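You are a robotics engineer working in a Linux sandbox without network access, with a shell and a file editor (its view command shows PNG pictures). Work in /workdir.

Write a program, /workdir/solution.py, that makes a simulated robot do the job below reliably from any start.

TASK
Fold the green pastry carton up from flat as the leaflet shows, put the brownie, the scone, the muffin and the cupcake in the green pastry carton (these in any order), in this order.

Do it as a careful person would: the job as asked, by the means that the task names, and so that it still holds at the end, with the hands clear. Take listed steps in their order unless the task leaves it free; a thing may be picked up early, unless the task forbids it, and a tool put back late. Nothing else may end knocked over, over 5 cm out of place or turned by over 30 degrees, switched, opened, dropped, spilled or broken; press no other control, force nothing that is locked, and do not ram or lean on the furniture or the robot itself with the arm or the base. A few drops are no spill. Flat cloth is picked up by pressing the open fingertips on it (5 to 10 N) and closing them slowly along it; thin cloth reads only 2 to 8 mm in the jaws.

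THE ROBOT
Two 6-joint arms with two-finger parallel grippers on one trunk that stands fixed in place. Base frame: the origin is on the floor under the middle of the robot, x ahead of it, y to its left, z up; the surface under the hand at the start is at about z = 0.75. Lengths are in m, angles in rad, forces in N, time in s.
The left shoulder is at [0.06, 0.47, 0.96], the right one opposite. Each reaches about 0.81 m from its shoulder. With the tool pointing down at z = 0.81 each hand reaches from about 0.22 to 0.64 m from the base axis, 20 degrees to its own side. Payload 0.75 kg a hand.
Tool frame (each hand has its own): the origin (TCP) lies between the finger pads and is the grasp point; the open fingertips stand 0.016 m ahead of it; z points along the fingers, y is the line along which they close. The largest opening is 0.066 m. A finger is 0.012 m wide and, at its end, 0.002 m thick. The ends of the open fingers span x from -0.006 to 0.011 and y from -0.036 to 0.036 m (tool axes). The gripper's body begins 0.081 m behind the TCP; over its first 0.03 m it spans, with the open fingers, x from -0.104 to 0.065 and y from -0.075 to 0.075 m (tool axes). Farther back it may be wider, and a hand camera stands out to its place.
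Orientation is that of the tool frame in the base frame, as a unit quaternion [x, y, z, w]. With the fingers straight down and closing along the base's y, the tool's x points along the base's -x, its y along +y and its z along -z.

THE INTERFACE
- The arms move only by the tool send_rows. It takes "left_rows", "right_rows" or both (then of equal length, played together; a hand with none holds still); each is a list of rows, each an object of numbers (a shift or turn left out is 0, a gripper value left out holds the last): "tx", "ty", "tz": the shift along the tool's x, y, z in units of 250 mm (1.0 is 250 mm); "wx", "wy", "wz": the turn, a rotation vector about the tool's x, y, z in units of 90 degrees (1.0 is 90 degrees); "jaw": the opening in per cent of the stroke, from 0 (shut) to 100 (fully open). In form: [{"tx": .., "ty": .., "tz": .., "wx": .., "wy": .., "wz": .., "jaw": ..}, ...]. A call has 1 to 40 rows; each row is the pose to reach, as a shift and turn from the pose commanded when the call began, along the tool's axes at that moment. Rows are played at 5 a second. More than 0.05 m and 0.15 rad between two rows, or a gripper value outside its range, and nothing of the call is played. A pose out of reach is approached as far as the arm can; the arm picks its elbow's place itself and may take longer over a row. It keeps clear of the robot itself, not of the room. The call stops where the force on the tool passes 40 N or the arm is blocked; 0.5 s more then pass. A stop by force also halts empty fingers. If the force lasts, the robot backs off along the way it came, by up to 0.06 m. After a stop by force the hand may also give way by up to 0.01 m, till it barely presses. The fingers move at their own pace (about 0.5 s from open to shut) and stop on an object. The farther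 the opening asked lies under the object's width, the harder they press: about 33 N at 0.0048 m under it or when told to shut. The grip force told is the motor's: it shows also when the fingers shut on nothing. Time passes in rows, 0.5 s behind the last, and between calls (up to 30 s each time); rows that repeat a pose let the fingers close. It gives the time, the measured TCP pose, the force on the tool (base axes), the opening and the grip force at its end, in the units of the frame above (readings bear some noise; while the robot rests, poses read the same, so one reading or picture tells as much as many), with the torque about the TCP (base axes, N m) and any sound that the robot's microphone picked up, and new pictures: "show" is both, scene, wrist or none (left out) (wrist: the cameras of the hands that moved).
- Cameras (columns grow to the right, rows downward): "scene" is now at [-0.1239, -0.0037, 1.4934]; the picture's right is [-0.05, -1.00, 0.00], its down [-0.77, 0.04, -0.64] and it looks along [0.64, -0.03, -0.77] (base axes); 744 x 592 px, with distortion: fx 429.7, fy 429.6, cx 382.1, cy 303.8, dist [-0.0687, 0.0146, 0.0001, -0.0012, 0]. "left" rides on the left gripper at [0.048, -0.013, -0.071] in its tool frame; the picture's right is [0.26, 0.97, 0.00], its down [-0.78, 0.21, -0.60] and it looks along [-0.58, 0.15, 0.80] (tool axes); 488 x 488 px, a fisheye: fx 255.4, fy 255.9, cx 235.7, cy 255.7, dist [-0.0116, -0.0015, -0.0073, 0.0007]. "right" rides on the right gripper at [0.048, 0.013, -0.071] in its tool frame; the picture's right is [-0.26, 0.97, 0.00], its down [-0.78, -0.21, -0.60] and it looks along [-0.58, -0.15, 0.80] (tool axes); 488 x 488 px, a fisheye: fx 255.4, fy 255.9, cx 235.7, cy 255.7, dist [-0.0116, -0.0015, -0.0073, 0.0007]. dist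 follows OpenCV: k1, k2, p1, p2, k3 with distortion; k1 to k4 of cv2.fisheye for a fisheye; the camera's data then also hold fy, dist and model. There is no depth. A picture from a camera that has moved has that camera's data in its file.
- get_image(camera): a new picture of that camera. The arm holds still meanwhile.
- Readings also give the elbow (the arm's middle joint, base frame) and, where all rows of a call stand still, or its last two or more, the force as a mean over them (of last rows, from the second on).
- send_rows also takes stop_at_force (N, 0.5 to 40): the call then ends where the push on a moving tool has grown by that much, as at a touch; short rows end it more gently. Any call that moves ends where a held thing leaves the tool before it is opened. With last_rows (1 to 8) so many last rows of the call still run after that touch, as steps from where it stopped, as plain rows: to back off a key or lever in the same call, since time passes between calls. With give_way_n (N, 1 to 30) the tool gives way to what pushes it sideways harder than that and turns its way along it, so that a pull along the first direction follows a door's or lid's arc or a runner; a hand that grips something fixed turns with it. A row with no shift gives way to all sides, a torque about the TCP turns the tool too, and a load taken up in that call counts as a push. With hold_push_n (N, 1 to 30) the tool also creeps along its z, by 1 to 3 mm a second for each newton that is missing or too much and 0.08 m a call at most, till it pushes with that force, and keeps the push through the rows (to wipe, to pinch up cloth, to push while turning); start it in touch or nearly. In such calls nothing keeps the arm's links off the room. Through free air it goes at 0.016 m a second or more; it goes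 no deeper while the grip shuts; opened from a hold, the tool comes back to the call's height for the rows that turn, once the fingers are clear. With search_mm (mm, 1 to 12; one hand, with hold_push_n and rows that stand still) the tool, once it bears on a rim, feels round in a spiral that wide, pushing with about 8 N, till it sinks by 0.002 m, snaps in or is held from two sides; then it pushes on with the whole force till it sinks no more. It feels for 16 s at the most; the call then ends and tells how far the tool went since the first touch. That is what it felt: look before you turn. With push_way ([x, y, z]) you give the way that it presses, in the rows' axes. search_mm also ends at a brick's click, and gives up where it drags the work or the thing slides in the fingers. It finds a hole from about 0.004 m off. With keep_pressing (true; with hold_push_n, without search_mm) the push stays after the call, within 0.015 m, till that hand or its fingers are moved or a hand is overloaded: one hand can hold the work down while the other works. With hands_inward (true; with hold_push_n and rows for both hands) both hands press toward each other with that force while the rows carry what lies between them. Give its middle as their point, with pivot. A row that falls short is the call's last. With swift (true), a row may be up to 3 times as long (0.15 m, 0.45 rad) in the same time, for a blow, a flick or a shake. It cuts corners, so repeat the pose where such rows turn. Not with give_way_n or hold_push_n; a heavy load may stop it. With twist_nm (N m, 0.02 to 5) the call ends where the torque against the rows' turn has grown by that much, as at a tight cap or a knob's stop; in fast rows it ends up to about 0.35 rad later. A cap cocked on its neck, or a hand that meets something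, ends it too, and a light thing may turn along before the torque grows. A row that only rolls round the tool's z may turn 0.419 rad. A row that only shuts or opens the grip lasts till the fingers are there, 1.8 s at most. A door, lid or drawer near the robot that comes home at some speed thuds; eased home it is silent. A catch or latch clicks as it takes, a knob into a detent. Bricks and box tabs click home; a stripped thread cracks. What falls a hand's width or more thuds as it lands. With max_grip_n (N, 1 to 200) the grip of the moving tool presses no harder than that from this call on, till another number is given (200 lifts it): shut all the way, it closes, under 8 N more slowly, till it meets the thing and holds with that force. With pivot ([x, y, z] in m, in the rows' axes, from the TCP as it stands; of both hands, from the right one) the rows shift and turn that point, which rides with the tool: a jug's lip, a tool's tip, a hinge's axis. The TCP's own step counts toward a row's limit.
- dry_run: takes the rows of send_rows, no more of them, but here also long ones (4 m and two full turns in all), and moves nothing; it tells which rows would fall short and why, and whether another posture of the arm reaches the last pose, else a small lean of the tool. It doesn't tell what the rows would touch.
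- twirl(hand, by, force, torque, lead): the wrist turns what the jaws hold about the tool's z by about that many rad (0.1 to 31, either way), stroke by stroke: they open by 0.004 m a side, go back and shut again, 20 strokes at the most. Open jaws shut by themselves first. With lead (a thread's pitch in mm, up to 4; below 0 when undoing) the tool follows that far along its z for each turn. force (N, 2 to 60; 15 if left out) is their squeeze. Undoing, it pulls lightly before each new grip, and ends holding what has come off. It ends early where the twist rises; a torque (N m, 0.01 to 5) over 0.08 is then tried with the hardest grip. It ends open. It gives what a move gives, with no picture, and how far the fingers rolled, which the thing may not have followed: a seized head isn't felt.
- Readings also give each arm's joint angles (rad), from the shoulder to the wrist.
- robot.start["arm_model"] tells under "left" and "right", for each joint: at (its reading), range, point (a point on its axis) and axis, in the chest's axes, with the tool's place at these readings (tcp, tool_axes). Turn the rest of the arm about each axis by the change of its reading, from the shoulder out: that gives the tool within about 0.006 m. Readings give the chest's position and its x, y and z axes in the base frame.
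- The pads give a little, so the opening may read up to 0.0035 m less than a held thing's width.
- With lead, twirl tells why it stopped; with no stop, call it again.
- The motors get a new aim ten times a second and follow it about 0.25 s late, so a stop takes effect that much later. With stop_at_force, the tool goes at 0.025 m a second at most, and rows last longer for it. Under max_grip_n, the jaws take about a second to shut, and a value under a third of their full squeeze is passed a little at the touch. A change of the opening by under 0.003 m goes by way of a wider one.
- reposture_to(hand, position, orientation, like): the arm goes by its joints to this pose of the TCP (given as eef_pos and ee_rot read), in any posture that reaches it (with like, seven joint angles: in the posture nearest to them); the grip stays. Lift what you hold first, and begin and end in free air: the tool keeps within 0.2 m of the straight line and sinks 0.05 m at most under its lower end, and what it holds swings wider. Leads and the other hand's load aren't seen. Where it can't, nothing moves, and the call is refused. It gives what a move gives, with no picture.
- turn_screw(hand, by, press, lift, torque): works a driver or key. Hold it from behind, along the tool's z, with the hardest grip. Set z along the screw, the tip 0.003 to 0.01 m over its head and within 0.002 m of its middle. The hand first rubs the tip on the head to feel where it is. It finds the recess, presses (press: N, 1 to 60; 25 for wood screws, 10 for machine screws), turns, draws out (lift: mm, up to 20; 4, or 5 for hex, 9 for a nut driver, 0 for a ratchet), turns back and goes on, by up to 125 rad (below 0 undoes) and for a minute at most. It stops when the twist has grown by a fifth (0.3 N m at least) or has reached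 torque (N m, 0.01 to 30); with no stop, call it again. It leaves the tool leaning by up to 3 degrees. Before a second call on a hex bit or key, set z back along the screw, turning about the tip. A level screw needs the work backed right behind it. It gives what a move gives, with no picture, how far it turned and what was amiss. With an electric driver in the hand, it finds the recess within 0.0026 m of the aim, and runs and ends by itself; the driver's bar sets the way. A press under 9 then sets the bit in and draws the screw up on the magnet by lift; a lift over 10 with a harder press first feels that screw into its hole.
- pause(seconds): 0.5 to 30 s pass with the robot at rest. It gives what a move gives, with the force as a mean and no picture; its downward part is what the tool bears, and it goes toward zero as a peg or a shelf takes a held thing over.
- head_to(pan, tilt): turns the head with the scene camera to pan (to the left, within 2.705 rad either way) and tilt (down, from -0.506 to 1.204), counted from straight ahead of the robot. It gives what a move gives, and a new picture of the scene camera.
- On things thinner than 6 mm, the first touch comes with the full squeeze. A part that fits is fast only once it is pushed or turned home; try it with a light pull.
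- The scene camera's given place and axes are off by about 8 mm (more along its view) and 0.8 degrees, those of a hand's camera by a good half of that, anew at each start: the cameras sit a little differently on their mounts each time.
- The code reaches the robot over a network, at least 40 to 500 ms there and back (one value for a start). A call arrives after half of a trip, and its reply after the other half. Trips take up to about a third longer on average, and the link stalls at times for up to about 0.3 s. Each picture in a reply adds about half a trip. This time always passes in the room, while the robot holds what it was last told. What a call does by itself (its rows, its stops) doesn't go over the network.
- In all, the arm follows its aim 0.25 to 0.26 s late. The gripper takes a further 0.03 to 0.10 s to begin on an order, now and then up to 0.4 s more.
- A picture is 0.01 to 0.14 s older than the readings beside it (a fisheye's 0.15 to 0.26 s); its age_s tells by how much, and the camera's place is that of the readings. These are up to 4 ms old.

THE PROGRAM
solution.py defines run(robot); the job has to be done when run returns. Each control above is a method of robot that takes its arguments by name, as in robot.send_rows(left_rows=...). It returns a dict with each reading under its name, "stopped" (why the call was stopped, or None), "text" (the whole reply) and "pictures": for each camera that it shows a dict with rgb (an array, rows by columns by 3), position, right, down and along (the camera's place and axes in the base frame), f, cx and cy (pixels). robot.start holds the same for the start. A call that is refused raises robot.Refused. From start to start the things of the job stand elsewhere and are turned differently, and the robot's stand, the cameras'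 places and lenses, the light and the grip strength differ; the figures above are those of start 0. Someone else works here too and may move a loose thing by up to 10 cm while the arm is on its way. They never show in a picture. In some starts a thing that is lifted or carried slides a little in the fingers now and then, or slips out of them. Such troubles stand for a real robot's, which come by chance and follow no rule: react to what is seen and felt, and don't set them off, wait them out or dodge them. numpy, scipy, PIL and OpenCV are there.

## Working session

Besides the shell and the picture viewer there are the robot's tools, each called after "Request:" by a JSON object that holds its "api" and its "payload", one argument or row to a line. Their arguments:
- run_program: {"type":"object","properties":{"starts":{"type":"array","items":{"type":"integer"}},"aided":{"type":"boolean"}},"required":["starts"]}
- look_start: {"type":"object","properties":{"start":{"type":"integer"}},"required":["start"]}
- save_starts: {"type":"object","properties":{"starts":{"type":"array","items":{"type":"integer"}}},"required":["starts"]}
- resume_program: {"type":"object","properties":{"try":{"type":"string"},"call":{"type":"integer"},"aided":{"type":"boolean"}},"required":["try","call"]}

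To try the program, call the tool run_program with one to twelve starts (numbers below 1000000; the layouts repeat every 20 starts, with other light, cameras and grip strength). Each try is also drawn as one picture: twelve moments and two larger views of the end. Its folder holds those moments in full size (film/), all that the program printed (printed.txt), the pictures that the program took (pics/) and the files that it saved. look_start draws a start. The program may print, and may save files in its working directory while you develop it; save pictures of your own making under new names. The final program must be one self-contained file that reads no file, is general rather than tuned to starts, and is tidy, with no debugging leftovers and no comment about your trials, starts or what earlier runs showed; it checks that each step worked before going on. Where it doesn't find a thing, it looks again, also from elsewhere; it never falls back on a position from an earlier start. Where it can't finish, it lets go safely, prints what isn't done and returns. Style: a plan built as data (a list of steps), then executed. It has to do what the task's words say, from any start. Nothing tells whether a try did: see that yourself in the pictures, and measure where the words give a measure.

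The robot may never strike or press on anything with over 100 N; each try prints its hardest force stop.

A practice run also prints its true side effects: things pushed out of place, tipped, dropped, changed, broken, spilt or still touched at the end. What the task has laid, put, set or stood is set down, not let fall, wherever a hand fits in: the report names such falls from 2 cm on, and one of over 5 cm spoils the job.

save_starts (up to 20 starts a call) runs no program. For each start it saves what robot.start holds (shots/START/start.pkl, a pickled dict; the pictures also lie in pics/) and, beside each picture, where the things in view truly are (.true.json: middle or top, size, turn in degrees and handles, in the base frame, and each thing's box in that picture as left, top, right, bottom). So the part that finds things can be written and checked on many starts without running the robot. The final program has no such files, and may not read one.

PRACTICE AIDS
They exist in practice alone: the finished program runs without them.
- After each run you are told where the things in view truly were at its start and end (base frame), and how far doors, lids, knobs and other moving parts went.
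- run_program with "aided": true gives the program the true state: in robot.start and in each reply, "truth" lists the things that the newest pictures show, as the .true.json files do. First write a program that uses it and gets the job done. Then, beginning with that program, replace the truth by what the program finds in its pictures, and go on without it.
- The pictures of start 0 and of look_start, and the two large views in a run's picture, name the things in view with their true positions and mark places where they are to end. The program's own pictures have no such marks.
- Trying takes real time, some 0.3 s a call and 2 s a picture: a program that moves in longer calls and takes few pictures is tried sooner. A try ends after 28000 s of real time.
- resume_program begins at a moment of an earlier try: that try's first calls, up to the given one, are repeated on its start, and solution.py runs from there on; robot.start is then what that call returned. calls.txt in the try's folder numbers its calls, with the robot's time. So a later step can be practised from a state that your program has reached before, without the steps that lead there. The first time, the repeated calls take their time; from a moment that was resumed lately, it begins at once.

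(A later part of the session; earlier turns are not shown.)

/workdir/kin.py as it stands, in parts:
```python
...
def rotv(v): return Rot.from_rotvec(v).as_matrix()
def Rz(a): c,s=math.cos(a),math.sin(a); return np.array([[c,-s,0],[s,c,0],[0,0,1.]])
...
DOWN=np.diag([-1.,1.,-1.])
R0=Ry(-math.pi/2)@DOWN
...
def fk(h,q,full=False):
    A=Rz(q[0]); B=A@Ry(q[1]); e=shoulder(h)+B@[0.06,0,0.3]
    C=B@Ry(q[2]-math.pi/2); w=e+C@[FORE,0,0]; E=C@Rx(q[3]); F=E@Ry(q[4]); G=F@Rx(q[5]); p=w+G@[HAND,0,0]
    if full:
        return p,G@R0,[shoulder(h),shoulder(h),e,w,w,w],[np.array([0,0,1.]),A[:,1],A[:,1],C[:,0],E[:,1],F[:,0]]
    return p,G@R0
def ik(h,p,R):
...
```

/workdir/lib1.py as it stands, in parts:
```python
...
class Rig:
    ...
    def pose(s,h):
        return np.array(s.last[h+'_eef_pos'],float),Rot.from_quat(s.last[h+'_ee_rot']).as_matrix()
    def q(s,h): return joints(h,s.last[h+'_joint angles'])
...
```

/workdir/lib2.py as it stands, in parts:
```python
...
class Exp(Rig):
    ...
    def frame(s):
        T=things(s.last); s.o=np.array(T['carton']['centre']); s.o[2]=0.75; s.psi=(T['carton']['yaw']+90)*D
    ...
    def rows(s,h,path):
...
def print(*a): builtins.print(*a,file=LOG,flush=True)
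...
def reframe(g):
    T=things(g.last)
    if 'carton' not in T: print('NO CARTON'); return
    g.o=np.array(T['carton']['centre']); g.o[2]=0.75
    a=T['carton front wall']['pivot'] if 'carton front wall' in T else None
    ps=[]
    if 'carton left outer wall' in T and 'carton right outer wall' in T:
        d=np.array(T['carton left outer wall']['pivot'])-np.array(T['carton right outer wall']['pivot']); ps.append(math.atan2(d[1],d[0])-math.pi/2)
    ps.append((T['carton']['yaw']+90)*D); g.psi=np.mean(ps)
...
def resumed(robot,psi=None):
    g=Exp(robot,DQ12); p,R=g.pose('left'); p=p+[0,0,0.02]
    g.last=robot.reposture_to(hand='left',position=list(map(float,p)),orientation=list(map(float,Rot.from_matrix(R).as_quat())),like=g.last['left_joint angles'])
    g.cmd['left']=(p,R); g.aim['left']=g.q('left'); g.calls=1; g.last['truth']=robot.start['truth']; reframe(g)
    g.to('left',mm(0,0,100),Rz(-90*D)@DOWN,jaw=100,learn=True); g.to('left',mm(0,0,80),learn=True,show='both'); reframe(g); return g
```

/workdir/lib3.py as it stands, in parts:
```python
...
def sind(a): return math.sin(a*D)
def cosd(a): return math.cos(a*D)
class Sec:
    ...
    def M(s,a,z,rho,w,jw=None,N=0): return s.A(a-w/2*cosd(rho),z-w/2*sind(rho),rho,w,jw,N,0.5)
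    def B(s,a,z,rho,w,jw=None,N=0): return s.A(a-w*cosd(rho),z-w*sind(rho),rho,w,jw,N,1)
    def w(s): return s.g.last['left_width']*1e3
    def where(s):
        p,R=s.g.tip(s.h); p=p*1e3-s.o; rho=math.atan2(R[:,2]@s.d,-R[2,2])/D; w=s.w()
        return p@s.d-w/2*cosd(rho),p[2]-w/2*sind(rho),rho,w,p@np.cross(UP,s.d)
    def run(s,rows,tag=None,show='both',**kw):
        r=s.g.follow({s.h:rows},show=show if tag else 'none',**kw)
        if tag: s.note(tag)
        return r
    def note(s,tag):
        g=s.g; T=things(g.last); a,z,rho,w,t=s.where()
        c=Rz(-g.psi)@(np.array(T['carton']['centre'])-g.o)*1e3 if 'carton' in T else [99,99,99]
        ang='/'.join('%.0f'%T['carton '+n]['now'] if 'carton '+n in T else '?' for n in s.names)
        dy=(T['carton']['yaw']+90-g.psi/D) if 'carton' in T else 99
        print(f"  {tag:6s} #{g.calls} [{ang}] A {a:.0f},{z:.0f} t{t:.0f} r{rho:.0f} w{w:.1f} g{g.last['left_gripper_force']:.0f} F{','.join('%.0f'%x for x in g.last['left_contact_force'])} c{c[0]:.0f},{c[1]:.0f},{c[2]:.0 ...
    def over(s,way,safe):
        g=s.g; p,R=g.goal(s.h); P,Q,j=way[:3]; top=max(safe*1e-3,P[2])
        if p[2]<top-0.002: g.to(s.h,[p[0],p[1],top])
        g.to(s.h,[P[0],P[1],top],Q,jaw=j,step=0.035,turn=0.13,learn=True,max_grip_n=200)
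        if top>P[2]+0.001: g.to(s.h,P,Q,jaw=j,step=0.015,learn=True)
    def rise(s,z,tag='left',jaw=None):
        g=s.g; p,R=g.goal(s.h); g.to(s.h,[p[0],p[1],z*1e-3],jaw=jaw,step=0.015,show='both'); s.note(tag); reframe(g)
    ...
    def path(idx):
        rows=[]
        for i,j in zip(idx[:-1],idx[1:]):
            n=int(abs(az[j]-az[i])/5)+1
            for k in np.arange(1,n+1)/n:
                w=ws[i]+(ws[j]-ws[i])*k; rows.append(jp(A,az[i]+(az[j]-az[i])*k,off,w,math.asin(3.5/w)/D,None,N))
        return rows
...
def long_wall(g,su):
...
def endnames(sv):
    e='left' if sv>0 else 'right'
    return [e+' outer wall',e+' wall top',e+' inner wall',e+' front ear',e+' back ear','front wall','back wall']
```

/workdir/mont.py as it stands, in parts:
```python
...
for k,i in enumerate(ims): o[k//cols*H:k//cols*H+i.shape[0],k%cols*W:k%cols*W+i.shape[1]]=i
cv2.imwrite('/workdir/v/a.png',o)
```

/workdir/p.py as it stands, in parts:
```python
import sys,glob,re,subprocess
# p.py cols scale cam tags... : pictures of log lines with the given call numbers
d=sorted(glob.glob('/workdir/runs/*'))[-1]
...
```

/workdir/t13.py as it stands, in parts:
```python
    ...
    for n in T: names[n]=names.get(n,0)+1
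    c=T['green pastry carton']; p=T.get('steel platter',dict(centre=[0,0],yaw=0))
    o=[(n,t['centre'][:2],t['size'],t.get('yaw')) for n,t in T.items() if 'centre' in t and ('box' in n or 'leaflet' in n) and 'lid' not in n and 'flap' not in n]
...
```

```bash
cd /workdir; python3 -c "import mujoco; print(mujoco.__version__)" 2>&1 | tail -1; pip list 2>/dev/null | head -60; which gcc g++ cc clang
```

```text
3.10.0which: no gcc in (/usr/local/sbin:/usr/local/bin:/usr/sbin:/usr/bin:/sbin:/bin)
which: no g++ in (/usr/local/sbin:/usr/local/bin:/usr/sbin:/usr/bin:/sbin:/bin)
which: no cc in (/usr/local/sbin:/usr/local/bin:/usr/sbin:/usr/bin:/sbin:/bin)
which: no clang in (/usr/local/sbin:/usr/local/bin:/usr/sbin:/usr/bin:/sbin:/bin)
```

```bash
cd /workdir; cat runs/025_start12/log.txt | cut -c1-170 | head -150
```

```text
drag [-29.  -2.   0.] -5
  left   #8 [] A -31,66 t29 r1 w60.1 g0 F0,2,-5 c-19,1,1 y-1
drag [-10.  -3.   0.] -4
  left   #12 [] A -30,68 t10 r0 w60.1 g0 F1,1,-6 c-4,0,1 y0
drag [-6. -4.  0.] -4
  left   #16 [] A -31,67 t6 r1 w60.1 g0 F-1,1,-6 c-2,-1,1 y0
drag [-4. -3.  0.] -4
  left   #20 [] A -33,67 t6 r0 w60.1 g0 F1,-1,-5 c-3,-2,1 y-1
ear back
  pinch  #24 [0/10] A -4,0 t1 r7 w61.1 g6 F-5,4,20 c-1,2,1 y-0
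  roll   #25 [0/27] A -3,1 t2 r23 w60.1 g3 F-5,9,22 c2,-0,1 y2
  roll   #26 [0/44] A -4,2 t2 r39 w58.9 g4 F-6,14,27 c3,-0,1 y2
  left   #29 [-0/15] A -3,47 t1 r18 w63.9 g0 F-2,-0,-5 c4,-8,1 y1
ear edge back
  pinch  #33 [0/15] A -21,0 t1 r2 w58.6 g4 F1,-0,19 c0,0,1 y0
  roll   #34 [22/30] A -21,1 t1 r21 w54.6 g4 F6,-3,14 c0,1,16 y0
  roll   #35 [42/39] A -20,3 t1 r40 w46.8 g5 F8,-0,19 c0,2,20 y0
  left   #38 [19/21] A -23,49 t-1 r18 w55.8 g0 F-2,0,-6 c-14,-3,1 y0
clamp back
  down   #41 [19/21] A -5,1 t1 r-0 w47.7 g0 F-3,3,4 c0,0,1 y0
  k      #42 [86/20] A 0,33 t-1 r-0 w1.2 g21 F10,-9,-3 c-0,-1,3 y0
  turn   #44 [134/0] A -25,21 t-0 r40 w1.5 g21 F3,-4,14 c-3,-2,1 y4
  pd1    #45 [143/-5] A -42,8 t5 r25 w14.9 g2 F-1,2,6 c-11,1,1 y4
  pd2    #46 [141/-5] A -54,9 t5 r9 w26.0 g1 F-4,8,7 c-13,-0,1 y4
  back   #47 [81/3] A -25,31 t1 r0 w35.0 g0 F-9,8,2 c-27,-2,1 y3
  left   #48 [81/3] A -25,55 t1 r-1 w35.0 g0 F-1,0,-5 c-27,-2,1 y3
drag [47.  9.  0.] -7
  left   #52 [] A -18,67 t-48 r0 w60.1 g0 F0,1,-6 c30,2,1 y-1
drag [17.  7.  0.] -6
  left   #56 [] A -20,67 t-18 r0 w60.1 g0 F-1,1,-5 c10,5,1 y1
drag [7. 2. 0.] -7
  left   #60 [] A -26,66 t-7 r0 w60.1 g0 F-1,-0,-6 c1,-0,1 y0
drag [6. 2. 0.] -7
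  left   #64 [] A -27,66 t-5 r1 w60.1 g0 F-1,1,-5 c1,1,1 y-1
ear front
  pinch  #68 [-0/9] A -3,1 t-0 r7 w58.3 g4 F-2,5,20 c0,0,1 y-0
  roll   #69 [0/28] A -4,2 t-0 r25 w57.7 g5 F-1,10,23 c1,1,1 y1
  roll   #70 [0/45] A -4,2 t-0 r41 w56.7 g4 F-2,13,28 c2,1,1 y1
  left   #73 [0/20] A -5,48 t1 r18 w66.0 g0 F-2,1,-5 c2,-4,1 y1
ear edge front
  pinch  #77 [0/20] A -22,1 t1 r2 w61.4 g6 F-0,0,20 c0,0,1 y-0
  roll   #78 [19/32] A -22,2 t-1 r21 w57.3 g5 F-7,1,25 c0,0,5 y-0
  roll   #79 [47/34] A -22,1 t-2 r39 w49.0 g6 F-12,-0,31 c0,0,6 y-0
  left   #82 [22/20] A -21,49 t1 r18 w61.4 g0 F-2,2,-6 c13,-4,1 y-0
clamp front
  down   #85 [22/20] A -3,1 t-1 r-0 w47.4 g0 F1,0,5 c-0,-1,1 y-0
  k      #86 [87/20] A -1,31 t-2 r0 w1.2 g21 F-6,6,2 c2,-1,3 y-0
  turn   #88 [140/-1] A -22,15 t-4 r39 w2.8 g21 F-7,1,17 c1,-0,1 y-1
  pd1    #89 [144/-5] A -41,3 t-10 r25 w16.4 g3 F7,-5,6 c15,3,1 y-0
  pd2    #90 [101/3] A -49,2 t-5 r10 w26.4 g2 F8,-6,-1 c24,0,1 y-1
  back   #91 [79/3] A -25,28 t-1 r0 w34.7 g0 F8,-8,-4 c29,0,1 y-1
  left   #92 [79/3] A -26,57 t-3 r0 w34.7 g0 F0,2,-6 c29,0,1 y-1
drag [-38.   8.   0.] -6
  left   #96 [] A -22,66 t40 r0 w59.5 g0 F-1,1,-6 c-29,8,1 y-1
drag [-9. -0.  0.] -5
  left   #100 [] A -29,67 t11 r0 w59.5 g0 F0,1,-6 c-4,1,1 y-0
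drag [-5. -2.  0.] -5
  left   #104 [] A -30,66 t5 r0 w59.5 g0 F-0,2,-6 c-1,0,1 y-0
drag [-4. -2.  0.] -5
  left   #108 [] A -29,66 t5 r0 w59.5 g0 F-0,0,-7 c-1,0,1 y-0
sweep -1 1
  land   #111 [3/79] A 109,4 t48 r-1 w59.8 g0 F2,-1,17 c0,0,1 y-0
  e1     #112 [68/92] A 110,4 t29 r-5 w38.4 g0 F-3,1,20 c24,5,1 y11
  e2     #113 [135/72] A 86,4 t27 r-3 w62.6 g0 F-2,8,18 c53,16,1 y22
  left   #115 [71/72] A 114,64 t36 r-3 w36.9 g0 F-2,1,-6 c50,13,1 y22
sweep 1 1
  land   #118 [4/72] A 108,3 t-49 r-1 w62.0 g0 F2,-2,20 c0,0,1 y-0
  e1     #119 [50/95] A 110,5 t-32 r-5 w38.4 g0 F8,-3,12 c-34,2,2 y-11
  e2     #120 [24/92] A 87,3 t-27 r-3 w65.1 g2 F-5,7,22 c-78,28,1 y-28
  left   #122 [25/81] A 118,62 t-33 r-3 w37.2 g0 F-1,-0,-6 c-80,25,1 y-29
sweep -1 -1
  land   #125 [-0/72] A -173,3 t50 r0 w62.0 g0 F2,-4,20 c-0,1,1 y0
  e1     #126 [75/92] A -150,2 t30 r4 w37.2 g0 F1,-7,20 c10,0,1 y-4
  e2     #127 [129/73] A -149,2 t27 r3 w63.5 g0 F5,-14,14 c44,-4,1 y-18
  left   #129 [67/73] A -152,57 t33 r3 w37.5 g0 F1,-1,-5 c42,-1,1 y-17
sweep 1 -1
  land   #132 [-1/81] A -168,2 t-49 r1 w61.7 g0 F-4,4,21 c0,0,1 y-0
  e1     #133 [22/97] A -151,3 t-31 r5 w40.3 g5 F1,4,18 c-71,-33,2 y30
  e2     #134 [8/81] A -147,2 t-30 r4 w64.8 g0 F5,-10,16 c-87,-46,1 y36
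  left   #136 [9/81] A -150,53 t-32 r4 w37.8 g0 F-1,1,-4 c-89,-41,1 y36
drag [ 80. -17.   0.] -17
  left   #140 [] A -45,65 t-78 r0 w59.8 g0 F-1,1,-6 c57,-19,1 y-2
drag [23.  3.  0.] -15
  left   #144 [] A -24,67 t-21 r0 w59.8 g0 F-1,0,-6 c12,1,1 y0
drag [11.  2.  0.] -15
  left   #148 [] A -25,64 t-9 r1 w59.8 g0 F-1,1,-6 c5,1,1 y-1
drag [6. 2. 0.] -14
  left   #152 [] A -27,66 t-3 r1 w59.8 g0 F-1,-1,-5 c2,-1,1 y-0
calls 152
inner
  pinch  #156 [-0/7/6/68/24/77/80] A -19,1 t1 r7 w56.7 g5 F-4,3,18 c-2,-0,1 y1
  roll   #157 [-0/14/19/71/24/81/80] A -18,2 t-0 r22 w53.6 g6 F-5,10,22 c-2,-0,1 y1
  roll   #158 [-0/2/52/74/24/83/80] A -17,2 t-2 r37 w49.3 g5 F-3,12,27 c-3,-1,1 y1
  left   #161 [-0/1/25/69/24/79/80] A -17,51 t-2 r15 w62.6 g0 F-2,0,-6 c-3,-16,1 y1
inner clamp
  down   #164 [-0/1/25/69/24/79/80] A -2,2 t1 r-0 w45.6 g0 F0,-1,4 c0,0,1 y0
  k      #165 [6/10/64/69/30/79/70] A -0,30 t1 r0 w3.1 g5 F-6,6,2 c-2,-4,1 y0
  k+     #166 [6/10/64/69/31/79/70] A -2,36 t1 r-0 w2.8 g4 F2,-1,-5 c-2,-4,4 y0
  k+     #167 [6/10/64/69/31/79/70] A -1,39 t1 r-0 w2.8 g4 F1,2,-6 c-2,-3,5 y0
  k+     #168 [6/10/64/69/31/79/70] A -1,42 t1 r-0 w2.5 g4 F-1,-0,-5 c-2,-3,7 y0
  turn   #170 [-0/7/116/76/64/88/69] A -20,19 t-4 r41 w2.8 g5 F-1,9,14 c-6,-7,1 y-3
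  pd1    #171 [-0/5/110/77/59/92/70] A -36,11 t-1 r26 w12.1 g0 F2,-1,15 c-21,-19,1 y-7
  pd2    #172 [-0/4/90/84/37/88/69] A -52,3 t-2 r10 w25.4 g1 F1,-0,3 c-19,-28,1 y-7
  back   #173 [1/1/61/72/32/80/69] A -33,27 t-0 r0 w35.0 g0 F5,-6,-4 c-20,-33,1 y-6
  left   #174 [1/1/61/72/32/80/69] A -32,60 t1 r0 w35.0 g0 F-1,1,-5 c-20,-33,1 y-6
inner clamp
  down   #177 [1/1/61/72/32/80/69] A 1,22 t0 r-0 w22.0 g0 F1,-1,3 c0,0,1 y0
  k      #178 [2/4/83/71/33/80/69] A 2,30 t1 r0 w0.9 g21 F-0,2,-6 c-2,2,3 y0
  turn   #180 [1/8/123/86/69/91/70] A -15,18 t1 r41 w0.9 g22 F-5,12,14 c-1,-1,1 y0
  pd1    #181 [-0/5/116/86/62/92/70] A -34,9 t-2 r27 w13.0 g0 F3,-0,12 c-2,-16,1 y-1
  pd2    #182 [-0/2/99/86/45/90/70] A -45,1 t-3 r11 w24.2 g0 F4,-2,7 c-2,-22,1 y-1
  back   #183 [1/1/67/72/35/80/70] A -34,28 t-1 r0 w35.7 g0 F5,-7,-5 c-4,-23,1 y0
  left   #184 [1/1/67/72/35/80/70] A -32,61 t-0 r0 w35.7 g0 F-1,0,-6 c-4,-23,1 y0
calls 184
outer
  pinch  #189 [0/-1/43/71/35/80/70] A -11,1 t0 r2 w52.1 g2 F0,-1,15 c-1,1,1 y0
  left   #191 [0/-2/42/71/35/80/70] A -11,64 t2 r3 w64.2 g0 F-2,0,-6 c-1,1,1 y0
outer
  pinch  #195 [0/-1/40/71/35/80/70] A -10,1 t-1 r2 w51.8 g2 F-1,1,16 c-1,1,1 y0
  left   #197 [0/-2/40/71/35/80/70] A -10,63 t-1 r3 w63.5 g0 F-1,-0,-6 c-1,1,1 y0
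outer
  pinch  #201 [0/-1/38/71/35/80/70] A -9,2 t-1 r2 w51.8 g1 F2,-2,17 c0,0,1 y-1
  left   #203 [0/-2/38/71/35/80/70] A -10,64 t-0 r3 w63.5 g0 F-2,-0,-6 c0,1,1 y-1
calls 204
```

```bash
cd /workdir
cat > sim.py <<'E'
"""my own rough stand-in for the robot's left arm and the carton (design aid only)"""
import mujoco, numpy as np, math, cv2, copy
from scipy.spatial.transform import Rotation as Rot
from scipy.spatial import ConvexHull
exec(open('/workdir/kin.py').read())
KPS=[55,240,227,10.4,40,11.]; FR=[0.3,2.2,1.7,0.03,0.08,0.04]
def f(*a): return ' '.join('%.6g'%x for x in np.ravel(a))
MESH={}
def prism(name,pts,t=0.75):
    MESH[name]=np.array([(x,y,z) for x,y in pts for z in (-t,t)])*1e-3
    return f'<geom type="mesh" mesh="{name}" class="card"/>'
def rect(name,x0,x1,y0,y1,t=0.75):
    return f'<geom type="box" size="{f(np.array([abs(x1-x0)/2,abs(y1-y0)/2,t])*1e-3)}" pos="{f(np.array([(x0+x1)/2,(y0+y1)/2,0])*1e-3)}" class="card"/>'
def build(P):
    def hinge(n,ax,k): return f'<joint name="{n}" axis="{f(ax)}" stiffness="{k*1e-3/D}" damping="{k*1e-3/D*0.02}" armature="2e-6" frictionloss="{k*1e-3*P["hf"]}" range="-60 {P["lim"]}"/>'
    c=rect('f',-60.2,60.2,-94.1,94.1)
    for sv in (1,-1):
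        for a,b in ((-60.2,-45.2),(-19.5,19.5),(45.2,60.2)): c+=rect('f',a,b,sv*94.1,sv*98.2)
        c+=rect('f',-60.2,60.2,sv*98.2,sv*100)
    for su,nm in ((1,'back'),(-1,'front')):
        c+=f'<body name="{nm} wall" pos="{su*0.061} 0 0">'+hinge(nm+' wall',(0,-su,0),P['kw'])+rect('w',su*0.8,su*42.2,-97.7,97.7)
        for sv,e in ((1,'left'),(-1,'right')):
            pts=[(su*h,sv*l) for l,h in [(0.8,2.2),(53,2.2),(57,7),(57,24.5),(33.5,38),(0.8,41)]]
            c+=f'<body name="{e} {nm} ear" pos="0 {sv*0.0985} 0">'+hinge(f'{e} {nm} ear',(sv,0,0),P['ke'])+prism(e+nm,pts)+'</body>'
        c+='</body>'
    for sv,e in ((1,'left'),(-1,'right')):
        c+=f'<body name="{e} outer wall" pos="0 {sv*0.1008} 0">'+hinge(e+' outer wall',(sv,0,0),P['ko'])+rect('o',-61.7,61.7,sv*0.5,sv*42.2)
        c+=f'<body name="{e} wall top" pos="0 {sv*0.0422} 0">'+hinge(e+' wall top',(sv,0,0),P['kt'])+rect('t',-59,59,0,sv*4.6)
        c+=f'<body name="{e} inner wall" pos="0 {sv*0.0046} 0">'+hinge(e+' inner wall',(sv,0,0),P['ki'])+rect('i',-56,56,0,sv*40.7)+rect('a',22,42,sv*40.7,sv*42.9)+rect('b',-22,-42,sv*40.7,sv*42.9)+'</body></body></body>'
    fing=''
    for s in (1,-1):
        v=[]
        for h in (0,72):
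            for x in (-1,1):
                v+=[(-4+x*(5+0.31*h),s*h*0.105,16-h),(-4+x*(5+0.2*h),s*(2+h*0.42),16-h)]
        MESH[f'fin{s}']=np.array(v)*1e-3
        fing+=f'<body name="fin{s}" gravcomp="1"><inertial pos="0 0 -0.03" mass="0.06" diaginertia="3e-5 3e-5 1e-5"/><joint name="fin{s}" type="slide" axis="0 {s} 0" range="0 0.033" damping="60" armature="0.3"/><geom type="mesh" mesh="fin{s}" class="hand" priority="1" friction="{P["mu"]} 0.003 0.0001" solref="{P["soft"]} 1"/></body>'
    q0=Rot.from_matrix(R0).as_quat()
    J=lambda i,ax: f'<joint name="q{i}" axis="{ax}" damping="{KPS[i]*0.12}" frictionloss="{FR[i]}" armature="{KPS[i]*0.001}" solimpfriction="0.999 0.9999 0.001" solreffriction="0.004 1"/>'
    I=lambda m,p: f'<inertial pos="{p}" mass="{m}" diaginertia="{m*0.003} {m*0.003} {m*0.003}"/>'
    xml=f'''<mujoco><option timestep="0.001" integrator="implicitfast" cone="elliptic" impratio="10"/><compiler angle="degree"/>
<default><geom solref="0.002 1" solimp="0.99 0.999 0.001"/><default class="card"><geom density="270" friction="{P['mc']} 0.001 0.0001" contype="1" conaffinity="1"/></default><default class="hand"><geom contype="0" conaffinity="1" mass="0.001"/></default></default>
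<asset>{''.join(f'<mesh name="{n}" vertex="{f(v)}"/>' for n,v in MESH.items())}</asset>
<worldbody><geom name="table" type="plane" size="2 2 1" pos="0 0 0.75" friction="{P['mt']} 0.001 0.0001"/>
<body name="carton" pos="0.36 0.14 0.75075"><freejoint/>{c}</body>
<body pos="0.06 0.47 0.96" gravcomp="1">{J(0,"0 0 1")}{I(0.5,"0 0 0")}<body gravcomp="1">{J(1,"0 1 0")}{I(0.8,"0 0 0.2")}<body pos="0.06 0 0.3" euler="0 -90 0" gravcomp="1">{J(2,"0 1 0")}{I(0.4,"0.1 0 0")}
<body pos="0.3 0 0" gravcomp="1">{J(3,"1 0 0")}{I(0.3,"-0.05 0 0")}<body gravcomp="1">{J(4,"0 1 0")}{I(0.1,"0.04 0 0")}<body gravcomp="1">{J(5,"1 0 0")}{I(0.3,"0.08 0 0")}
<body name="tool" pos="0.2 0 0" quat="{f(q0[3],*q0[:3])}" gravcomp="1"><geom type="box" size="0.025 0.075 0.012" pos="0 0 -0.093" class="hand"/><geom type="box" size="0.016 0.018 0.015" pos="0.049 -0.013 -0.07" class="hand"/><geom type="box" size="0.025 0.022 0.025" pos="-0.079 0 -0.104" class="hand"/>{fing}</body>
</body></body></body></body></body></body></worldbody>
<contact>{''.join(f'<exclude body1="{e} outer wall" body2="{e} inner wall"/>' for e in ('left','right') if P['ghost'])}</contact>
<equality><joint joint1="fin1" joint2="fin-1" solref="0.002 1" solimp="0.999 0.9999 0.001"/></equality>
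<actuator>{''.join(f'<position joint="q{i}" kp="{KPS[i]}"/>' for i in range(6))}<position joint="fin1" kp="27000" forcerange="-42 42"/></actuator></mujoco>'''
    return mujoco.MjModel.from_xml_string(xml)
PAR=dict(kw=4.5,ke=0.9,ko=2.8,kt=2.7,ki=1.0,hf=1.5,lim=178,mu=0.62,mc=0.3,mt=0.3,soft=0.004,ghost=0)
HINGES=['back wall','front wall']+[f'{e} {n}' for e in ('left','right') for n in ('back ear','front ear','outer wall','wall top','inner wall')]
class Fake:
    class Refused(Exception): pass
    def __init__(s,sets={},pose=(0.36,0.14,0),dq=None,**P):
        s.m=build({**PAR,**P}); s.d=mujoco.MjData(s.m); m,d=s.m,s.d; s.dq=np.zeros(6) if dq is None else np.array(dq)
        s.hq=np.array([m.joint(n).qposadr[0] for n in HINGES]); s.aq=np.array([m.joint(f'q{i}').qposadr[0] for i in range(6)]); s.fq=[m.joint(f'fin{k}').qposadr[0] for k in (1,-1)]
        d.qpos[:2]=pose[:2]; d.qpos[3:7]=[math.cos(pose[2]*D/2),0,0,math.sin(pose[2]*D/2)]
        for n,a in sets.items(): d.qpos[m.joint(n).qposadr[0]]=a*D; m.qpos_spring[m.joint(n).qposadr[0]]=a*D
        s.cmd=(np.array([0.36,0.14,0.88]),Rz(-90*D)@DOWN); s.qc=ik('left',*s.cmd); d.qpos[s.aq]=s.qc+s.dq; d.ctrl[:6]=s.qc+s.dq; d.qpos[s.fq]=0.033; s.jaw=0.033; d.ctrl[6]=0.033; s.gmax=21.; s.frames=[]; s.film=0
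        s.advance(s.qc,0.3); s.start=s.read()
    def advance(s,q,T):
        m,d=s.m,s.d; n=max(1,int(round(T/0.01))); q0=s.qc
        for k in range(1,n+1):
            d.ctrl[:6]=q0+(q-q0)*k/n+s.dq; d.ctrl[6]+=np.clip(s.jaw-d.ctrl[6],-0.00066,0.00066); m.actuator_forcerange[6]=[-2*s.gmax,42]
            mujoco.mj_step(m,d,10); th=d.qpos[s.hq]; r=m.qpos_spring[s.hq]
            m.qpos_spring[s.hq]=np.minimum(np.maximum(r,np.where(th>0,0.6*(th-12*D),-9)),th+20*D)
        s.qc=q
    def force(s):
        F=np.zeros(3); c6=np.zeros(6); t=s.m.body('tool').id
        for i,c in enumerate(s.d.contact):
            b=s.m.geom_bodyid[c.geom]
            if (b>=t).any():
                mujoco.mj_contactForce(s.m,s.d,i,c6); F+=c.frame.reshape(3,3).T@c6[:3]*(1 if b[1]>=t else -1)
        return F
    def contacts(s):
        out={}; c6=np.zeros(6); nm=lambda b: s.m.body(b).name.replace('left ','l').replace('right ','r').replace(' wall','').replace(' ','')
        for i,c in enumerate(s.d.contact):
            mujoco.mj_contactForce(s.m,s.d,i,c6); k='|'.join(sorted(nm(b) for b in s.m.geom_bodyid[c.geom])); out[k]=out.get(k,0)+c6[0]
        return ' '.join(f'{k}={v:.1f}' for k,v in out.items() if v>0.3 and 'world' not in k.replace('fin1|world','').replace('fin-1|world',''))
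    def read(s,stopped=None):
        d,m=s.d,s.m; q=d.qpos[s.aq]-s.dq; p,R=fk('left',q); b=d.body('carton'); M=b.xmat.reshape(3,3)
        T=[dict(name='green pastry carton',centre=list(b.xpos),yaw=math.atan2(M[1,0],M[0,0])/D-90,tilt=round(math.acos(min(1,M[2,2]))/D))]
        T+=[dict(name='green pastry carton '+n,now=d.qpos[a]/D,pivot=list(d.body(n).xpos)) for n,a in zip(HINGES,s.hq)]
        return {'time_s':d.time,'left_eef_pos':list(p),'left_ee_rot':list(Rot.from_matrix(R).as_quat()),'left_contact_force':list(s.force()),'left_moment':[0,0,0],'left_width':round(float(d.qpos[s.fq].sum()),4),'left_gripper_force':max(0,-d.actuator_force[6]/2),
          'left_joint angles':[-q[0],q[1],0,q[2],-q[3],q[4],-q[5]],'right_eef_pos':[0.33,-0.35,1.05],'right_ee_rot':[0,1,0,0],'right_joint angles':[0,0,0,1.5,0,1.5,0],'truth':T,'stopped':stopped,'text':'','pictures':{}}
    def send_rows(s,left_rows=None,right_rows=None,show=None,max_grip_n=None,**kw):
        if max_grip_n: s.gmax=min(21.,max_grip_n)
        p0,Q0=s.cmd; stop=None
        for r in left_rows or []:
            p=p0+Q0@np.array([r['tx'],r['ty'],r['tz']])*0.25; R=Q0@rotv(np.array([r['wx'],r['wy'],r['wz']])*math.pi/2); s.cmd=(p,R)
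            if 'jaw' in r: s.jaw=r['jaw']/100*0.033-(0.002 if r['jaw']==0 else 0)
            s.advance(ik('left',p,R),0.2)
            if s.film: s.snap()
            if np.linalg.norm(s.force())>40: stop='force'; s.qc=s.d.qpos[s.aq]-s.dq; s.cmd=fk('left',s.qc); break
        s.advance(s.qc,0.5); return s.read(stop)
    def shapes(s):
        m,d=s.m,s.d; out=[]
        for i in range(1,m.ngeom):
            if m.geom_type[i]==7: k=m.geom_dataid[i]; v=m.mesh_vert[m.mesh_vertadr[k]:][:m.mesh_vertnum[k]]
            else: v=np.array([(x,y,z) for x in (-1,1) for y in (-1,1) for z in (-1,1)])*m.geom_size[i]
            out.append((m.body(m.geom_bodyid[i]).name,v@d.geom_xmat[i].reshape(3,3).T+d.geom_xpos[i]))
        return out
    def snap(s,tag=''): s.frames.append((tag,s.shapes()))
def sheet(frames,centre,views='side',cols=6,px=2.0,size=(130,110),out='/workdir/v/a.png'):
    """outline drawings: side = along u, end = along v, top"""
    tiles=[]; AX={'side':((0,-1,0),(0,0,-1)),'end':((1,0,0),(0,0,-1)),'top':((0,-1,0),(-1,0,0))}
    for view in views.split(','):
        A=np.array(AX[view],float); W,H=int(size[0]*px),int(size[1]*px)
        for tag,sh in frames:
            im=np.full((H,W,3),255,np.uint8)
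            for n,v in sh:
                if view=='top' and n=='tool': continue
                if view=='top' and 'fin' in n: v=v[np.argsort(v[:,2])[:4]]
                col=(0,0,220) if 'fin' in n or n=='tool' else (200,80,0) if 'ear' in n else (190,190,190) if n in('back wall','front wall') and view!='end' else (0,130,0)
                uv=(v-centre)@A.T*1e3*px+[W/2,H/2 if view=='top' else H-16]
                cv2.polylines(im,[cv2.convexHull((uv*16).astype(np.int32))],True,col,1,cv2.LINE_AA,4)
            cv2.putText(im,tag,(3,12),0,0.4,(0,0,0),1,cv2.LINE_AA); im[:,-1]=im[-1]=120; tiles.append(im)
    while len(tiles)%cols: tiles.append(tiles[0]*0+255)
    cv2.imwrite(out,np.vstack([np.hstack(tiles[i:i+cols]) for i in range(0,len(tiles),cols)]))
E
cat > loc.py <<'E'
import sys,os,builtins
sys.path.insert(0,'/workdir'); os.chdir('/workdir/v')
from sim import Fake,sheet
for n in ('geo','kin','lib1','lib2','lib3','lib4'):
    if os.path.exists(f'/workdir/{n}.py'): exec(open(f'/workdir/{n}.py').read())
QUIET=[False]
def print(*a):
    if not QUIET[0]: builtins.print(*a)
_note=Sec.note
def note(s,tag):
    _note(s,tag); r=s.g.robot; r.snap(tag)
    if not QUIET[0] and r.contacts(): builtins.print('           ',r.contacts())
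Sec.note=note
def start(sets={},**kw):
    r=Fake(sets,**kw); g=Exp(r); return r,g
E
cat > s1.py <<'E'
exec(open('/workdir/loc.py').read())
import time; t=time.time()
r,g=start(); long_wall(g,1); print(time.time()-t, r.d.time)
E
python3 s1.py 2>&1 | cut -c1-150
```

```text
ear back
  TEXT ['']
  TEXT ['']
  TEXT ['']
  TEXT ['']
  pinch  #4 [-0/10] A 0,2 t0 r7 w59.2 g5 F-1,1,17 c1,2,1 y0
            back|fin-1=15.7 fin1|lbackear=6.5
  TEXT ['']
  roll   #5 [-0/29] A 1,2 t0 r26 w57.5 g5 F-1,0,16 c1,2,1 y0
            back|fin-1=12.6 fin1|lbackear=7.8
  TEXT ['']
  roll   #6 [-0/45] A 3,3 t-0 r43 w54.5 g5 F-1,3,15 c1,2,1 y0
            fin1|lbackear=11.4 fin-1|lbackear=9.8
  TEXT ['']
  TEXT ['']
  TEXT ['']
  left   #9 [-0/20] A -5,50 t-0 r18 w66.0 g0 F0,0,0 c2,-2,1 y0
ear edge back
  TEXT ['']
  TEXT ['']
  TEXT ['']
  TEXT ['']
  pinch  #13 [3/15] A -22,1 t0 r2 w59.8 g6 F-1,1,24 c-0,0,1 y-0
            fin1|lbackear=5.7 fin-1|louter=23.3
  TEXT ['']
  roll   #14 [30/30] A -20,2 t1 r22 w54.4 g6 F-2,1,24 c-0,0,9 y-0
            fin1|lbackear=9.5 fin-1|louter=19.7
  TEXT ['']
  roll   #15 [31/24] A -18,3 t3 r42 w41.2 g0 F2,0,15 c-25,8,8 y-6
            fin1|lbackear=3.9 fin-1|louter=12.8
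  TEXT ['']
  TEXT ['']
  left   #17 [19/20] A -21,46 t-0 r30 w56.7 g0 F0,0,0 c-27,7,1 y-5
clamp back
  TEXT ['']
  TEXT ['']
  TEXT ['']
  down   #20 [19/20] A -3,2 t-0 r-0 w47.9 g0 F0,0,0 c0,0,1 y0
  TEXT ['']
  k      #21 [81/20] A -0,36 t-1 r-0 w1.3 g21 F0,0,1 c-3,-1,4 y0
            back|fin1=22.4 back|fin-1=22.5
  TEXT ['']
  TEXT ['']
  turn   #23 [127/1] A -22,24 t0 r42 w1.2 g21 F1,1,14 c-4,-0,1 y1
            back|fin1=26.0 back|fin-1=17.0 lbackear|lwalltop=1.2
  TEXT ['']
  pd1    #24 [88/21] A -46,2 t8 r24 w14.8 g2 F1,-0,4 c-45,3,1 y2
            carton|fin-1=2.9 back|fin1=3.7 back|fin-1=3.4
  TEXT ['']
  pd2    #25 [69/20] A -61,4 t6 r8 w25.0 g0 F0,0,0 c-54,3,1 y2
  TEXT ['']
  back   #26 [68/20] A -26,32 t0 r-0 w35.0 g0 F-0,0,0 c-38,3,1 y1
  TEXT ['']
  left   #27 [69/20] A -26,60 t0 r0 w35.0 g0 F0,0,0 c-38,3,1 y1
clamp back
  TEXT ['']
  TEXT ['']
  TEXT ['']
  down   #30 [69/20] A 2,23 t-0 r-0 w18.4 g0 F0,0,0 c0,0,1 y0
  TEXT ['']
  k      #31 [80/20] A -1,30 t-1 r-0 w1.3 g21 F-0,0,0 c-2,-1,5 y0
            back|fin1=20.5 back|fin-1=20.9
  TEXT ['']
  TEXT ['']
  turn   #33 [122/2] A -29,7 t7 r39 w-0.5 g21 F6,-1,1 c-24,5,1 y3
            back|fin1=48.3 back|fin-1=42.5 lbackear|lwalltop=0.5
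  TEXT ['']
  pd1    #34 [89/21] A -39,2 t8 r25 w14.8 g2 F2,0,5 c-38,7,1 y2
            carton|fin-1=3.8 back|fin1=3.8 back|fin-1=3.6
  TEXT ['']
  pd2    #35 [69/20] A -56,3 t6 r8 w25.0 g0 F0,0,0 c-48,7,1 y1
  TEXT ['']
  back   #36 [68/20] A -27,28 t0 r-0 w35.0 g0 F-0,0,0 c-37,7,1 y1
  TEXT ['']
  left   #37 [69/20] A -27,60 t0 r0 w35.0 g0 F0,0,0 c-37,7,1 y1
clamp back
  TEXT ['']
  TEXT ['']
  TEXT ['']
  down   #40 [69/20] A 2,23 t0 r0 w18.4 g0 F0,0,0 c0,0,1 y0
  TEXT ['']
  k      #41 [81/20] A -1,30 t-0 r-0 w1.3 g21 F-0,0,0 c-2,-1,4 y0
            back|fin1=20.5 back|fin-1=20.9
  TEXT ['']
  TEXT ['']
  turn   #43 [122/2] A -28,8 t7 r39 w-0.2 g21 F-1,-0,2 c-23,5,1 y3
            back|fin1=8.6 back|fin-1=7.9
  TEXT ['']
  pd1    #44 [88/21] A -39,2 t9 r25 w14.8 g2 F-0,-0,1 c-39,7,1 y2
            back|fin1=3.2 back|fin-1=2.6
  TEXT ['']
  pd2    #45 [69/20] A -54,4 t6 r9 w25.0 g0 F0,0,0 c-47,7,1 y1
  TEXT ['']
  back   #46 [68/20] A -27,28 t0 r-0 w35.0 g0 F-0,0,0 c-37,7,1 y1
  TEXT ['']
  left   #47 [69/20] A -27,60 t-0 r0 w35.0 g0 F0,0,0 c-37,7,1 y1
15.568121910095215 68.79999999996446
```

```bash
cd /workdir; sed -i "s/'text':'',/'text':'time_s',/" sim.py
cat > lib4.py <<'E'
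def reach(gap,L,theta,rho):
    """jaw opening at which finger B touches a flap at angle theta, finger A standing gap behind its hinge"""
    x,z=gap+L*cosd(theta),L*sind(theta); h=z*cosd(rho)-x*sind(rho)
    w=x*cosd(rho)+z*sind(rho)-0.105*max(h,0)
    if theta>90+rho-6: w=max(w,(gap*sind(theta)+0.75)/sind(theta-rho))
    return w
def lever(s,gap,L,a0,theta,rho,N,safe,low,F=None,rest=None,spare=5,r0=None,pinch_to=None,chunk=14,grip=200):
    flat=a0<2; r0=(-1.5 if flat else 3) if r0 is None else r0; share=0.5 if flat else 0
    z=lambda r: 0.5+2*sind(max(r,0))
    w0=min(65.5,gap+L*cosd(a0)+spare)/cosd(r0); w0=min(w0,65.5)
    s.over(s.A(-gap,low,r0,w0),safe)
    s.run([s.A(-gap,k,r0,w0) for k in np.linspace(low,1,max(2,int(low/8)+2))[1:]]+[s.A(-gap,z(r0),r0,w0,None,N*k,share) for k in (0.3,0.7,1,1)])
    r,th=r0,a0; held=True
    if F:
        w=reach(gap,L,a0,r0); h=L*sind(a0)*cosd(r0)-(gap+L*cosd(a0))*sind(r0) if not flat else 1
        def angle(r): return r+math.asin(min(1,(h+gap*sind(r))/L))/D
        span=lambda r: reach(gap,L,angle(r),r)
        jw=w-7; w-=1.5; rows=[s.A(-gap,0.5,r0,w+2,jw,N,share)]*4
        if flat: rows+=[s.A(-gap,0.5,r0,w+1,jw,N,k) for k in (0.33,0.17)]+[s.A(-gap,0.5,r0+(7-r0)*(k/3)**1.5,w,jw,N) for k in range(4)]
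        s.run(rows,'pinch',max_grip_n=F); r=7 if flat else r0; held=s.w()>jw+2; top=pinch_to or rho
        while held and r<top:
            r1=min(top,r+chunk); w=s.w(); dw=lambda k: w+span(k)-span(r)
            if dw(r1)-5<jw: jw=min(jw-3.5,dw(r1)-6)
            s.run([s.A(-gap,z(k),k,dw(k),jw,N) for k in np.linspace(r,r1,4)[1:]],'roll'); r=r1; held=s.w()>jw+1.5
        th=angle(r); print('   held',held,round(th))
    w=s.w() if F else w0
    if theta and theta>th:
        n=max(3,int((theta-th)/7)); rows=[]
        for k in np.arange(1,n+1)/n:
            rr=r+(rho-r)*min(1,k*1.6); w=min(w,reach(gap,L,th+(theta-th)*k,rr)); rows.append(s.A(-gap,z(rr),rr,w,w-1,N))
        s.run(rows[:n//2],'close',max_grip_n=grip); s.run(rows[n//2:]+[rows[-1]]*2,'closed'); r,th=rho,theta
    rest=0.6*(th-12) if rest is None else rest
    need=gap+L*cosd(rest)+5; r1=max(4,min(r,20,math.acos(min(1,need/66))/D)); w1=min(66,max(need/cosd(r1),w+12)); n=max(3,int((r-r1)/6)+1); rows=[]
    for k in np.arange(1,n+1)/n:
        rr=r+(r1-r)*k; rows.append(s.A(-gap,z(rr),rr,w+(w1-w)*min(1,k*1.3),None,N*(1-0.3*k)))
    s.run(rows+[rows[-1],s.A(-gap,z(r1),r1,w1,None,N*0.3),s.A(-gap,z(r1)+3,r1,w1)],'open',max_grip_n=200)
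    s.rise(safe); return held
E
cat > s1.py <<'E'
exec(open('/workdir/loc.py').read())
S={'back wall':82,'front wall':82,'left back ear':70,'left front ear':70,'right back ear':70,'right front ear':70}
r,g=start(S); n=endnames(1)
lever(Sec(g,(0,147.6),90,n),22,41,0,150,42,18,62,7,F=5,pinch_to=30); c=r.d.body('left outer wall').xpos.copy()
lever(Sec(g,(0,100.8),90,n),7,47.3,0,100,42,20,80,60,F=7,spare=11,pinch_to=30)
sheet(r.frames,c+[0,0.01,0])
E
python3 s1.py 2>&1 | cut -c1-150
```

```text
  pinch  #4 [-0/0/-0/69/68/83/83] A -14,2 t0 r7 w55.4 g0 F-1,3,19 c0,-4,1 y-0
            fin-1|lbackear=11.1 fin-1|lfrontear=10.5 fin-1|louter=8.5
   held False 12
  close  #5 [3/-0/0/58/56/89/89] A -9,2 t-1 r35 w44.2 g0 F-0,4,17 c3,-24,6 y0
            fin-1|lbackear=5.0 fin-1|lfrontear=6.1 fin-1|linner=10.9
  closed #6 [0/-0/0/53/53/88/85] A -12,3 t-1 r42 w12.8 g0 F1,5,20 c-2,-32,1 y-2
            fin-1|lbackear=1.6 front|tool=2.8 lfrontear|tool=10.0 fin-1|lfrontear=2.3 fin-1|linner=5.9
  open   #7 [-0/-0/0/70/70/82/82] A -19,4 t-1 r20 w33.7 g0 F0,0,0 c-2,-34,1 y-2
  left   #8 [-0/-0/0/70/70/82/82] A -19,56 t-2 r20 w33.7 g0 F0,0,0 c-2,-34,1 y-2
  pinch  #13 [0/0/-0/70/70/82/82] A 4,2 t-0 r8 w46.7 g0 F-1,2,22 c0,-0,1 y-0
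            fin-1|louter=21.5
   held False 9
  close  #14 [0/-0/-0/70/70/82/82] A 3,2 t-0 r36 w46.1 g0 F-1,3,19 c0,-0,1 y-0
            fin-1|louter=19.4
  closed #15 [0/-0/-0/70/70/82/82] A 1,2 t-0 r43 w24.6 g0 F0,4,19 c0,-0,1 y0
            carton|fin-1=14.3 front|tool=4.0 fin-1|louter=2.6
  open   #16 [-0/-0/0/70/70/82/82] A -4,4 t-1 r20 w42.8 g0 F0,0,0 c0,-3,1 y-0
  left   #17 [-0/-0/0/70/70/82/82] A -5,73 t-2 r20 w42.8 g0 F0,0,0 c0,-3,1 y-0
```

View /workdir/v/a.png

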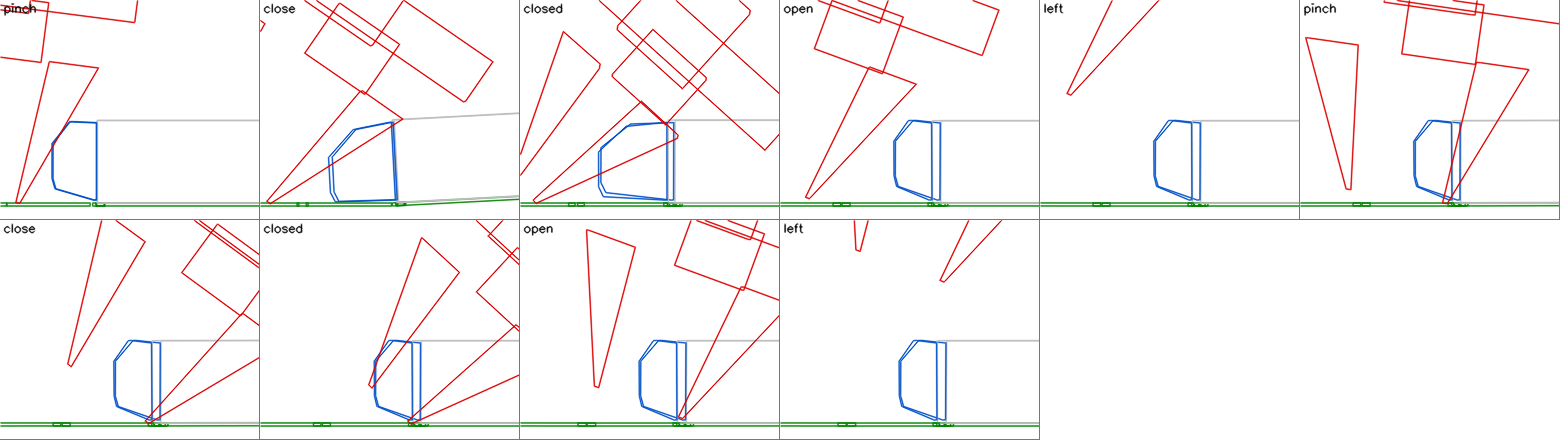

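```bash
cd /workdir; cat > t14.py <<'E'
import json,numpy as np,math
for s in range(20):
    T={}
    for c in ('scene','left','right'):
        for x in json.load(open(f'shots/{s}/pics/000_{c}.true.json')): T[x['name']]=x
    c=T['green pastry carton']; p=T.get('steel platter')
    if not p: print(s,'no platter',list(T)); continue
    a=math.radians(p['yaw']); e=p['centre'][1]+0.095*(abs(math.cos(a))+abs(math.sin(a)))
    ys=[T[n]['centre'][1] for n in ('brownie','scone','muffin','cupcake') if n in T]
    print(s,'carton',c['centre'][:2],'platter',p['centre'][:2],'yaw',round((p['yaw']+45)%90-45),'edge %.3f'%e,'pastries y',min(ys),max(ys),len(ys),[n for n in T if 'carton' not in n and n not in('brownie','scone','muffin','cupcake','steel platter')])
E
python3 t14.py; cat t13.py | head -20
```

```text
import json,glob,numpy as np,cv2,pickle
exec(open('geo.py').read())
names={}
for k in range(20):
    T={}
    for f in glob.glob(f'shots/{k}/pics/*.true.json'):
        for t in json.load(open(f))['things']: T[t['name']]=t
    for n in T: names[n]=names.get(n,0)+1
    c=T['green pastry carton']; p=T.get('steel platter',dict(centre=[0,0],yaw=0))
    o=[(n,t['centre'][:2],t['size'],t.get('yaw')) for n,t in T.items() if 'centre' in t and ('box' in n or 'leaflet' in n) and 'lid' not in n and 'flap' not in n]
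    if k>15: print(k,c['centre'][:2],c['yaw']+90,'pl',p['centre'][:2],p['yaw'],o)
print(names)
ims=[]
for k in range(20):
    st=pickle.load(open(f'shots/{k}/start.pkl','rb')); c=st['pictures']['scene']
    o=ortho(c,c['rgb'],0.1,0.7,-0.45,0.7,0.75,0.003)[...,::-1].copy()
    for x in (0.2,0.3,0.4,0.5,0.6): cv2.line(o,(0,int((0.7-x)/0.003)),(8,int((0.7-x)/0.003)),(0,0,255),1)
    cv2.putText(o,str(k),(12,14),0,0.5,(0,0,255),1); ims.append(o)
cv2.imwrite('v/a.png',np.vstack([np.hstack(ims[i:i+4]) for i in range(0,20,4)]))Traceback (most recent call last):
  File "/workdir/t14.py", line 5, in <module>
    for x in json.load(open(f'shots/{s}/pics/000_{c}.true.json')): T[x['name']]=x
                                                                     ~^^^^^^^^
TypeError: string indices must be integers, not 'str'
```

```bash
cd /workdir; sed -i "s/000_{c}.true.json')): T/000_{c}.true.json'))['things']: T/" t14.py; python3 t14.py; python3 t13.py >/dev/null
```

```text
0 carton [0.287, 0.125] platter [0.331, -0.242] yaw -15 edge -0.126 pastries y -0.296 -0.187 4 ['sponge', 'marker pen']
1 carton [0.405, 0.247] platter [0.434, -0.145] yaw 8 edge -0.038 pastries y -0.195 -0.094 4 []
2 carton [0.285, 0.171] platter [0.318, -0.153] yaw -12 edge -0.040 pastries y -0.206 -0.099 4 ['open cake box', 'order card']
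3 carton [0.333, 0.318] platter [0.329, -0.027] yaw 14 edge 0.088 pastries y -0.082 0.028 4 ['ink pad', 'marker pen', 'ink pad lid']
4 carton [0.315, 0.169] platter [0.332, -0.125] yaw 8 edge -0.018 pastries y -0.176 -0.074 4 ['marker pen', 'ink pad', 'sponge']
5 carton [0.336, 0.135] platter [0.386, -0.2] yaw 9 edge -0.091 pastries y -0.252 -0.149 4 ['ink pad', 'marker pen', 'sponge']
6 carton [0.317, 0.182] platter [0.333, -0.121] yaw 9 edge -0.012 pastries y -0.173 -0.07 4 ['order card']
7 carton [0.377, 0.257] platter [0.386, -0.109] yaw -11 edge 0.002 pastries y -0.161 -0.056 4 ['ink pad', 'marker pen']
8 carton [0.44, 0.225] platter [0.413, -0.109] yaw 2 edge -0.011 pastries y -0.155 -0.063 4 []
9 carton [0.332, 0.152] platter [0.336, -0.242] yaw -9 edge -0.133 pastries y -0.294 -0.191 4 ['marker pen', 'ink pad', 'sponge']
10 carton [0.421, 0.205] platter [0.429, -0.179] yaw -9 edge -0.070 pastries y -0.23 -0.127 4 ['marker pen', 'ink pad']
11 carton [0.314, 0.277] platter [0.337, -0.06] yaw -2 edge 0.038 pastries y -0.107 -0.013 4 ['ink pad', 'order card']
12 carton [0.384, 0.145] platter [0.383, -0.189] yaw 11 edge -0.078 pastries y -0.241 -0.136 4 []
13 carton [0.306, 0.214] platter [0.329, -0.143] yaw -9 edge -0.034 pastries y -0.194 -0.091 4 ['order card']
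14 carton [0.41, 0.129] platter [0.42, -0.201] yaw 9 edge -0.092 pastries y -0.252 -0.149 4 []
15 carton [0.412, 0.254] platter [0.424, -0.137] yaw 14 edge -0.022 pastries y -0.192 -0.083 4 []
16 no platter ['green pastry carton', 'brownie', 'green pastry carton inside', 'scone', 'muffin', 'cupcake', 'green pastry carton right outer wall', 'green pastry carton front wall', 'green pastry carton back wall', 'green pastry carton right wall top', 'green pastry carton right front ear', 'green pastry carton right back ear', 'green pastry carton right inner wall', 'green pastry carton left outer wall', 'open cake box', 'green pastry carton left front ear']
17 carton [0.404, 0.223] platter [0.386, -0.095] yaw -1 edge 0.002 pastries y -0.14 -0.049 4 []
18 carton [0.44, 0.194] platter [0.413, -0.127] yaw -1 edge -0.030 pastries y -0.173 -0.081 4 ['ink pad', 'marker pen']
19 carton [0.409, 0.267] platter [0.388, -0.207] yaw -1 edge -0.110 pastries y -0.253 -0.161 4 ['order card', 'ink pad']
```

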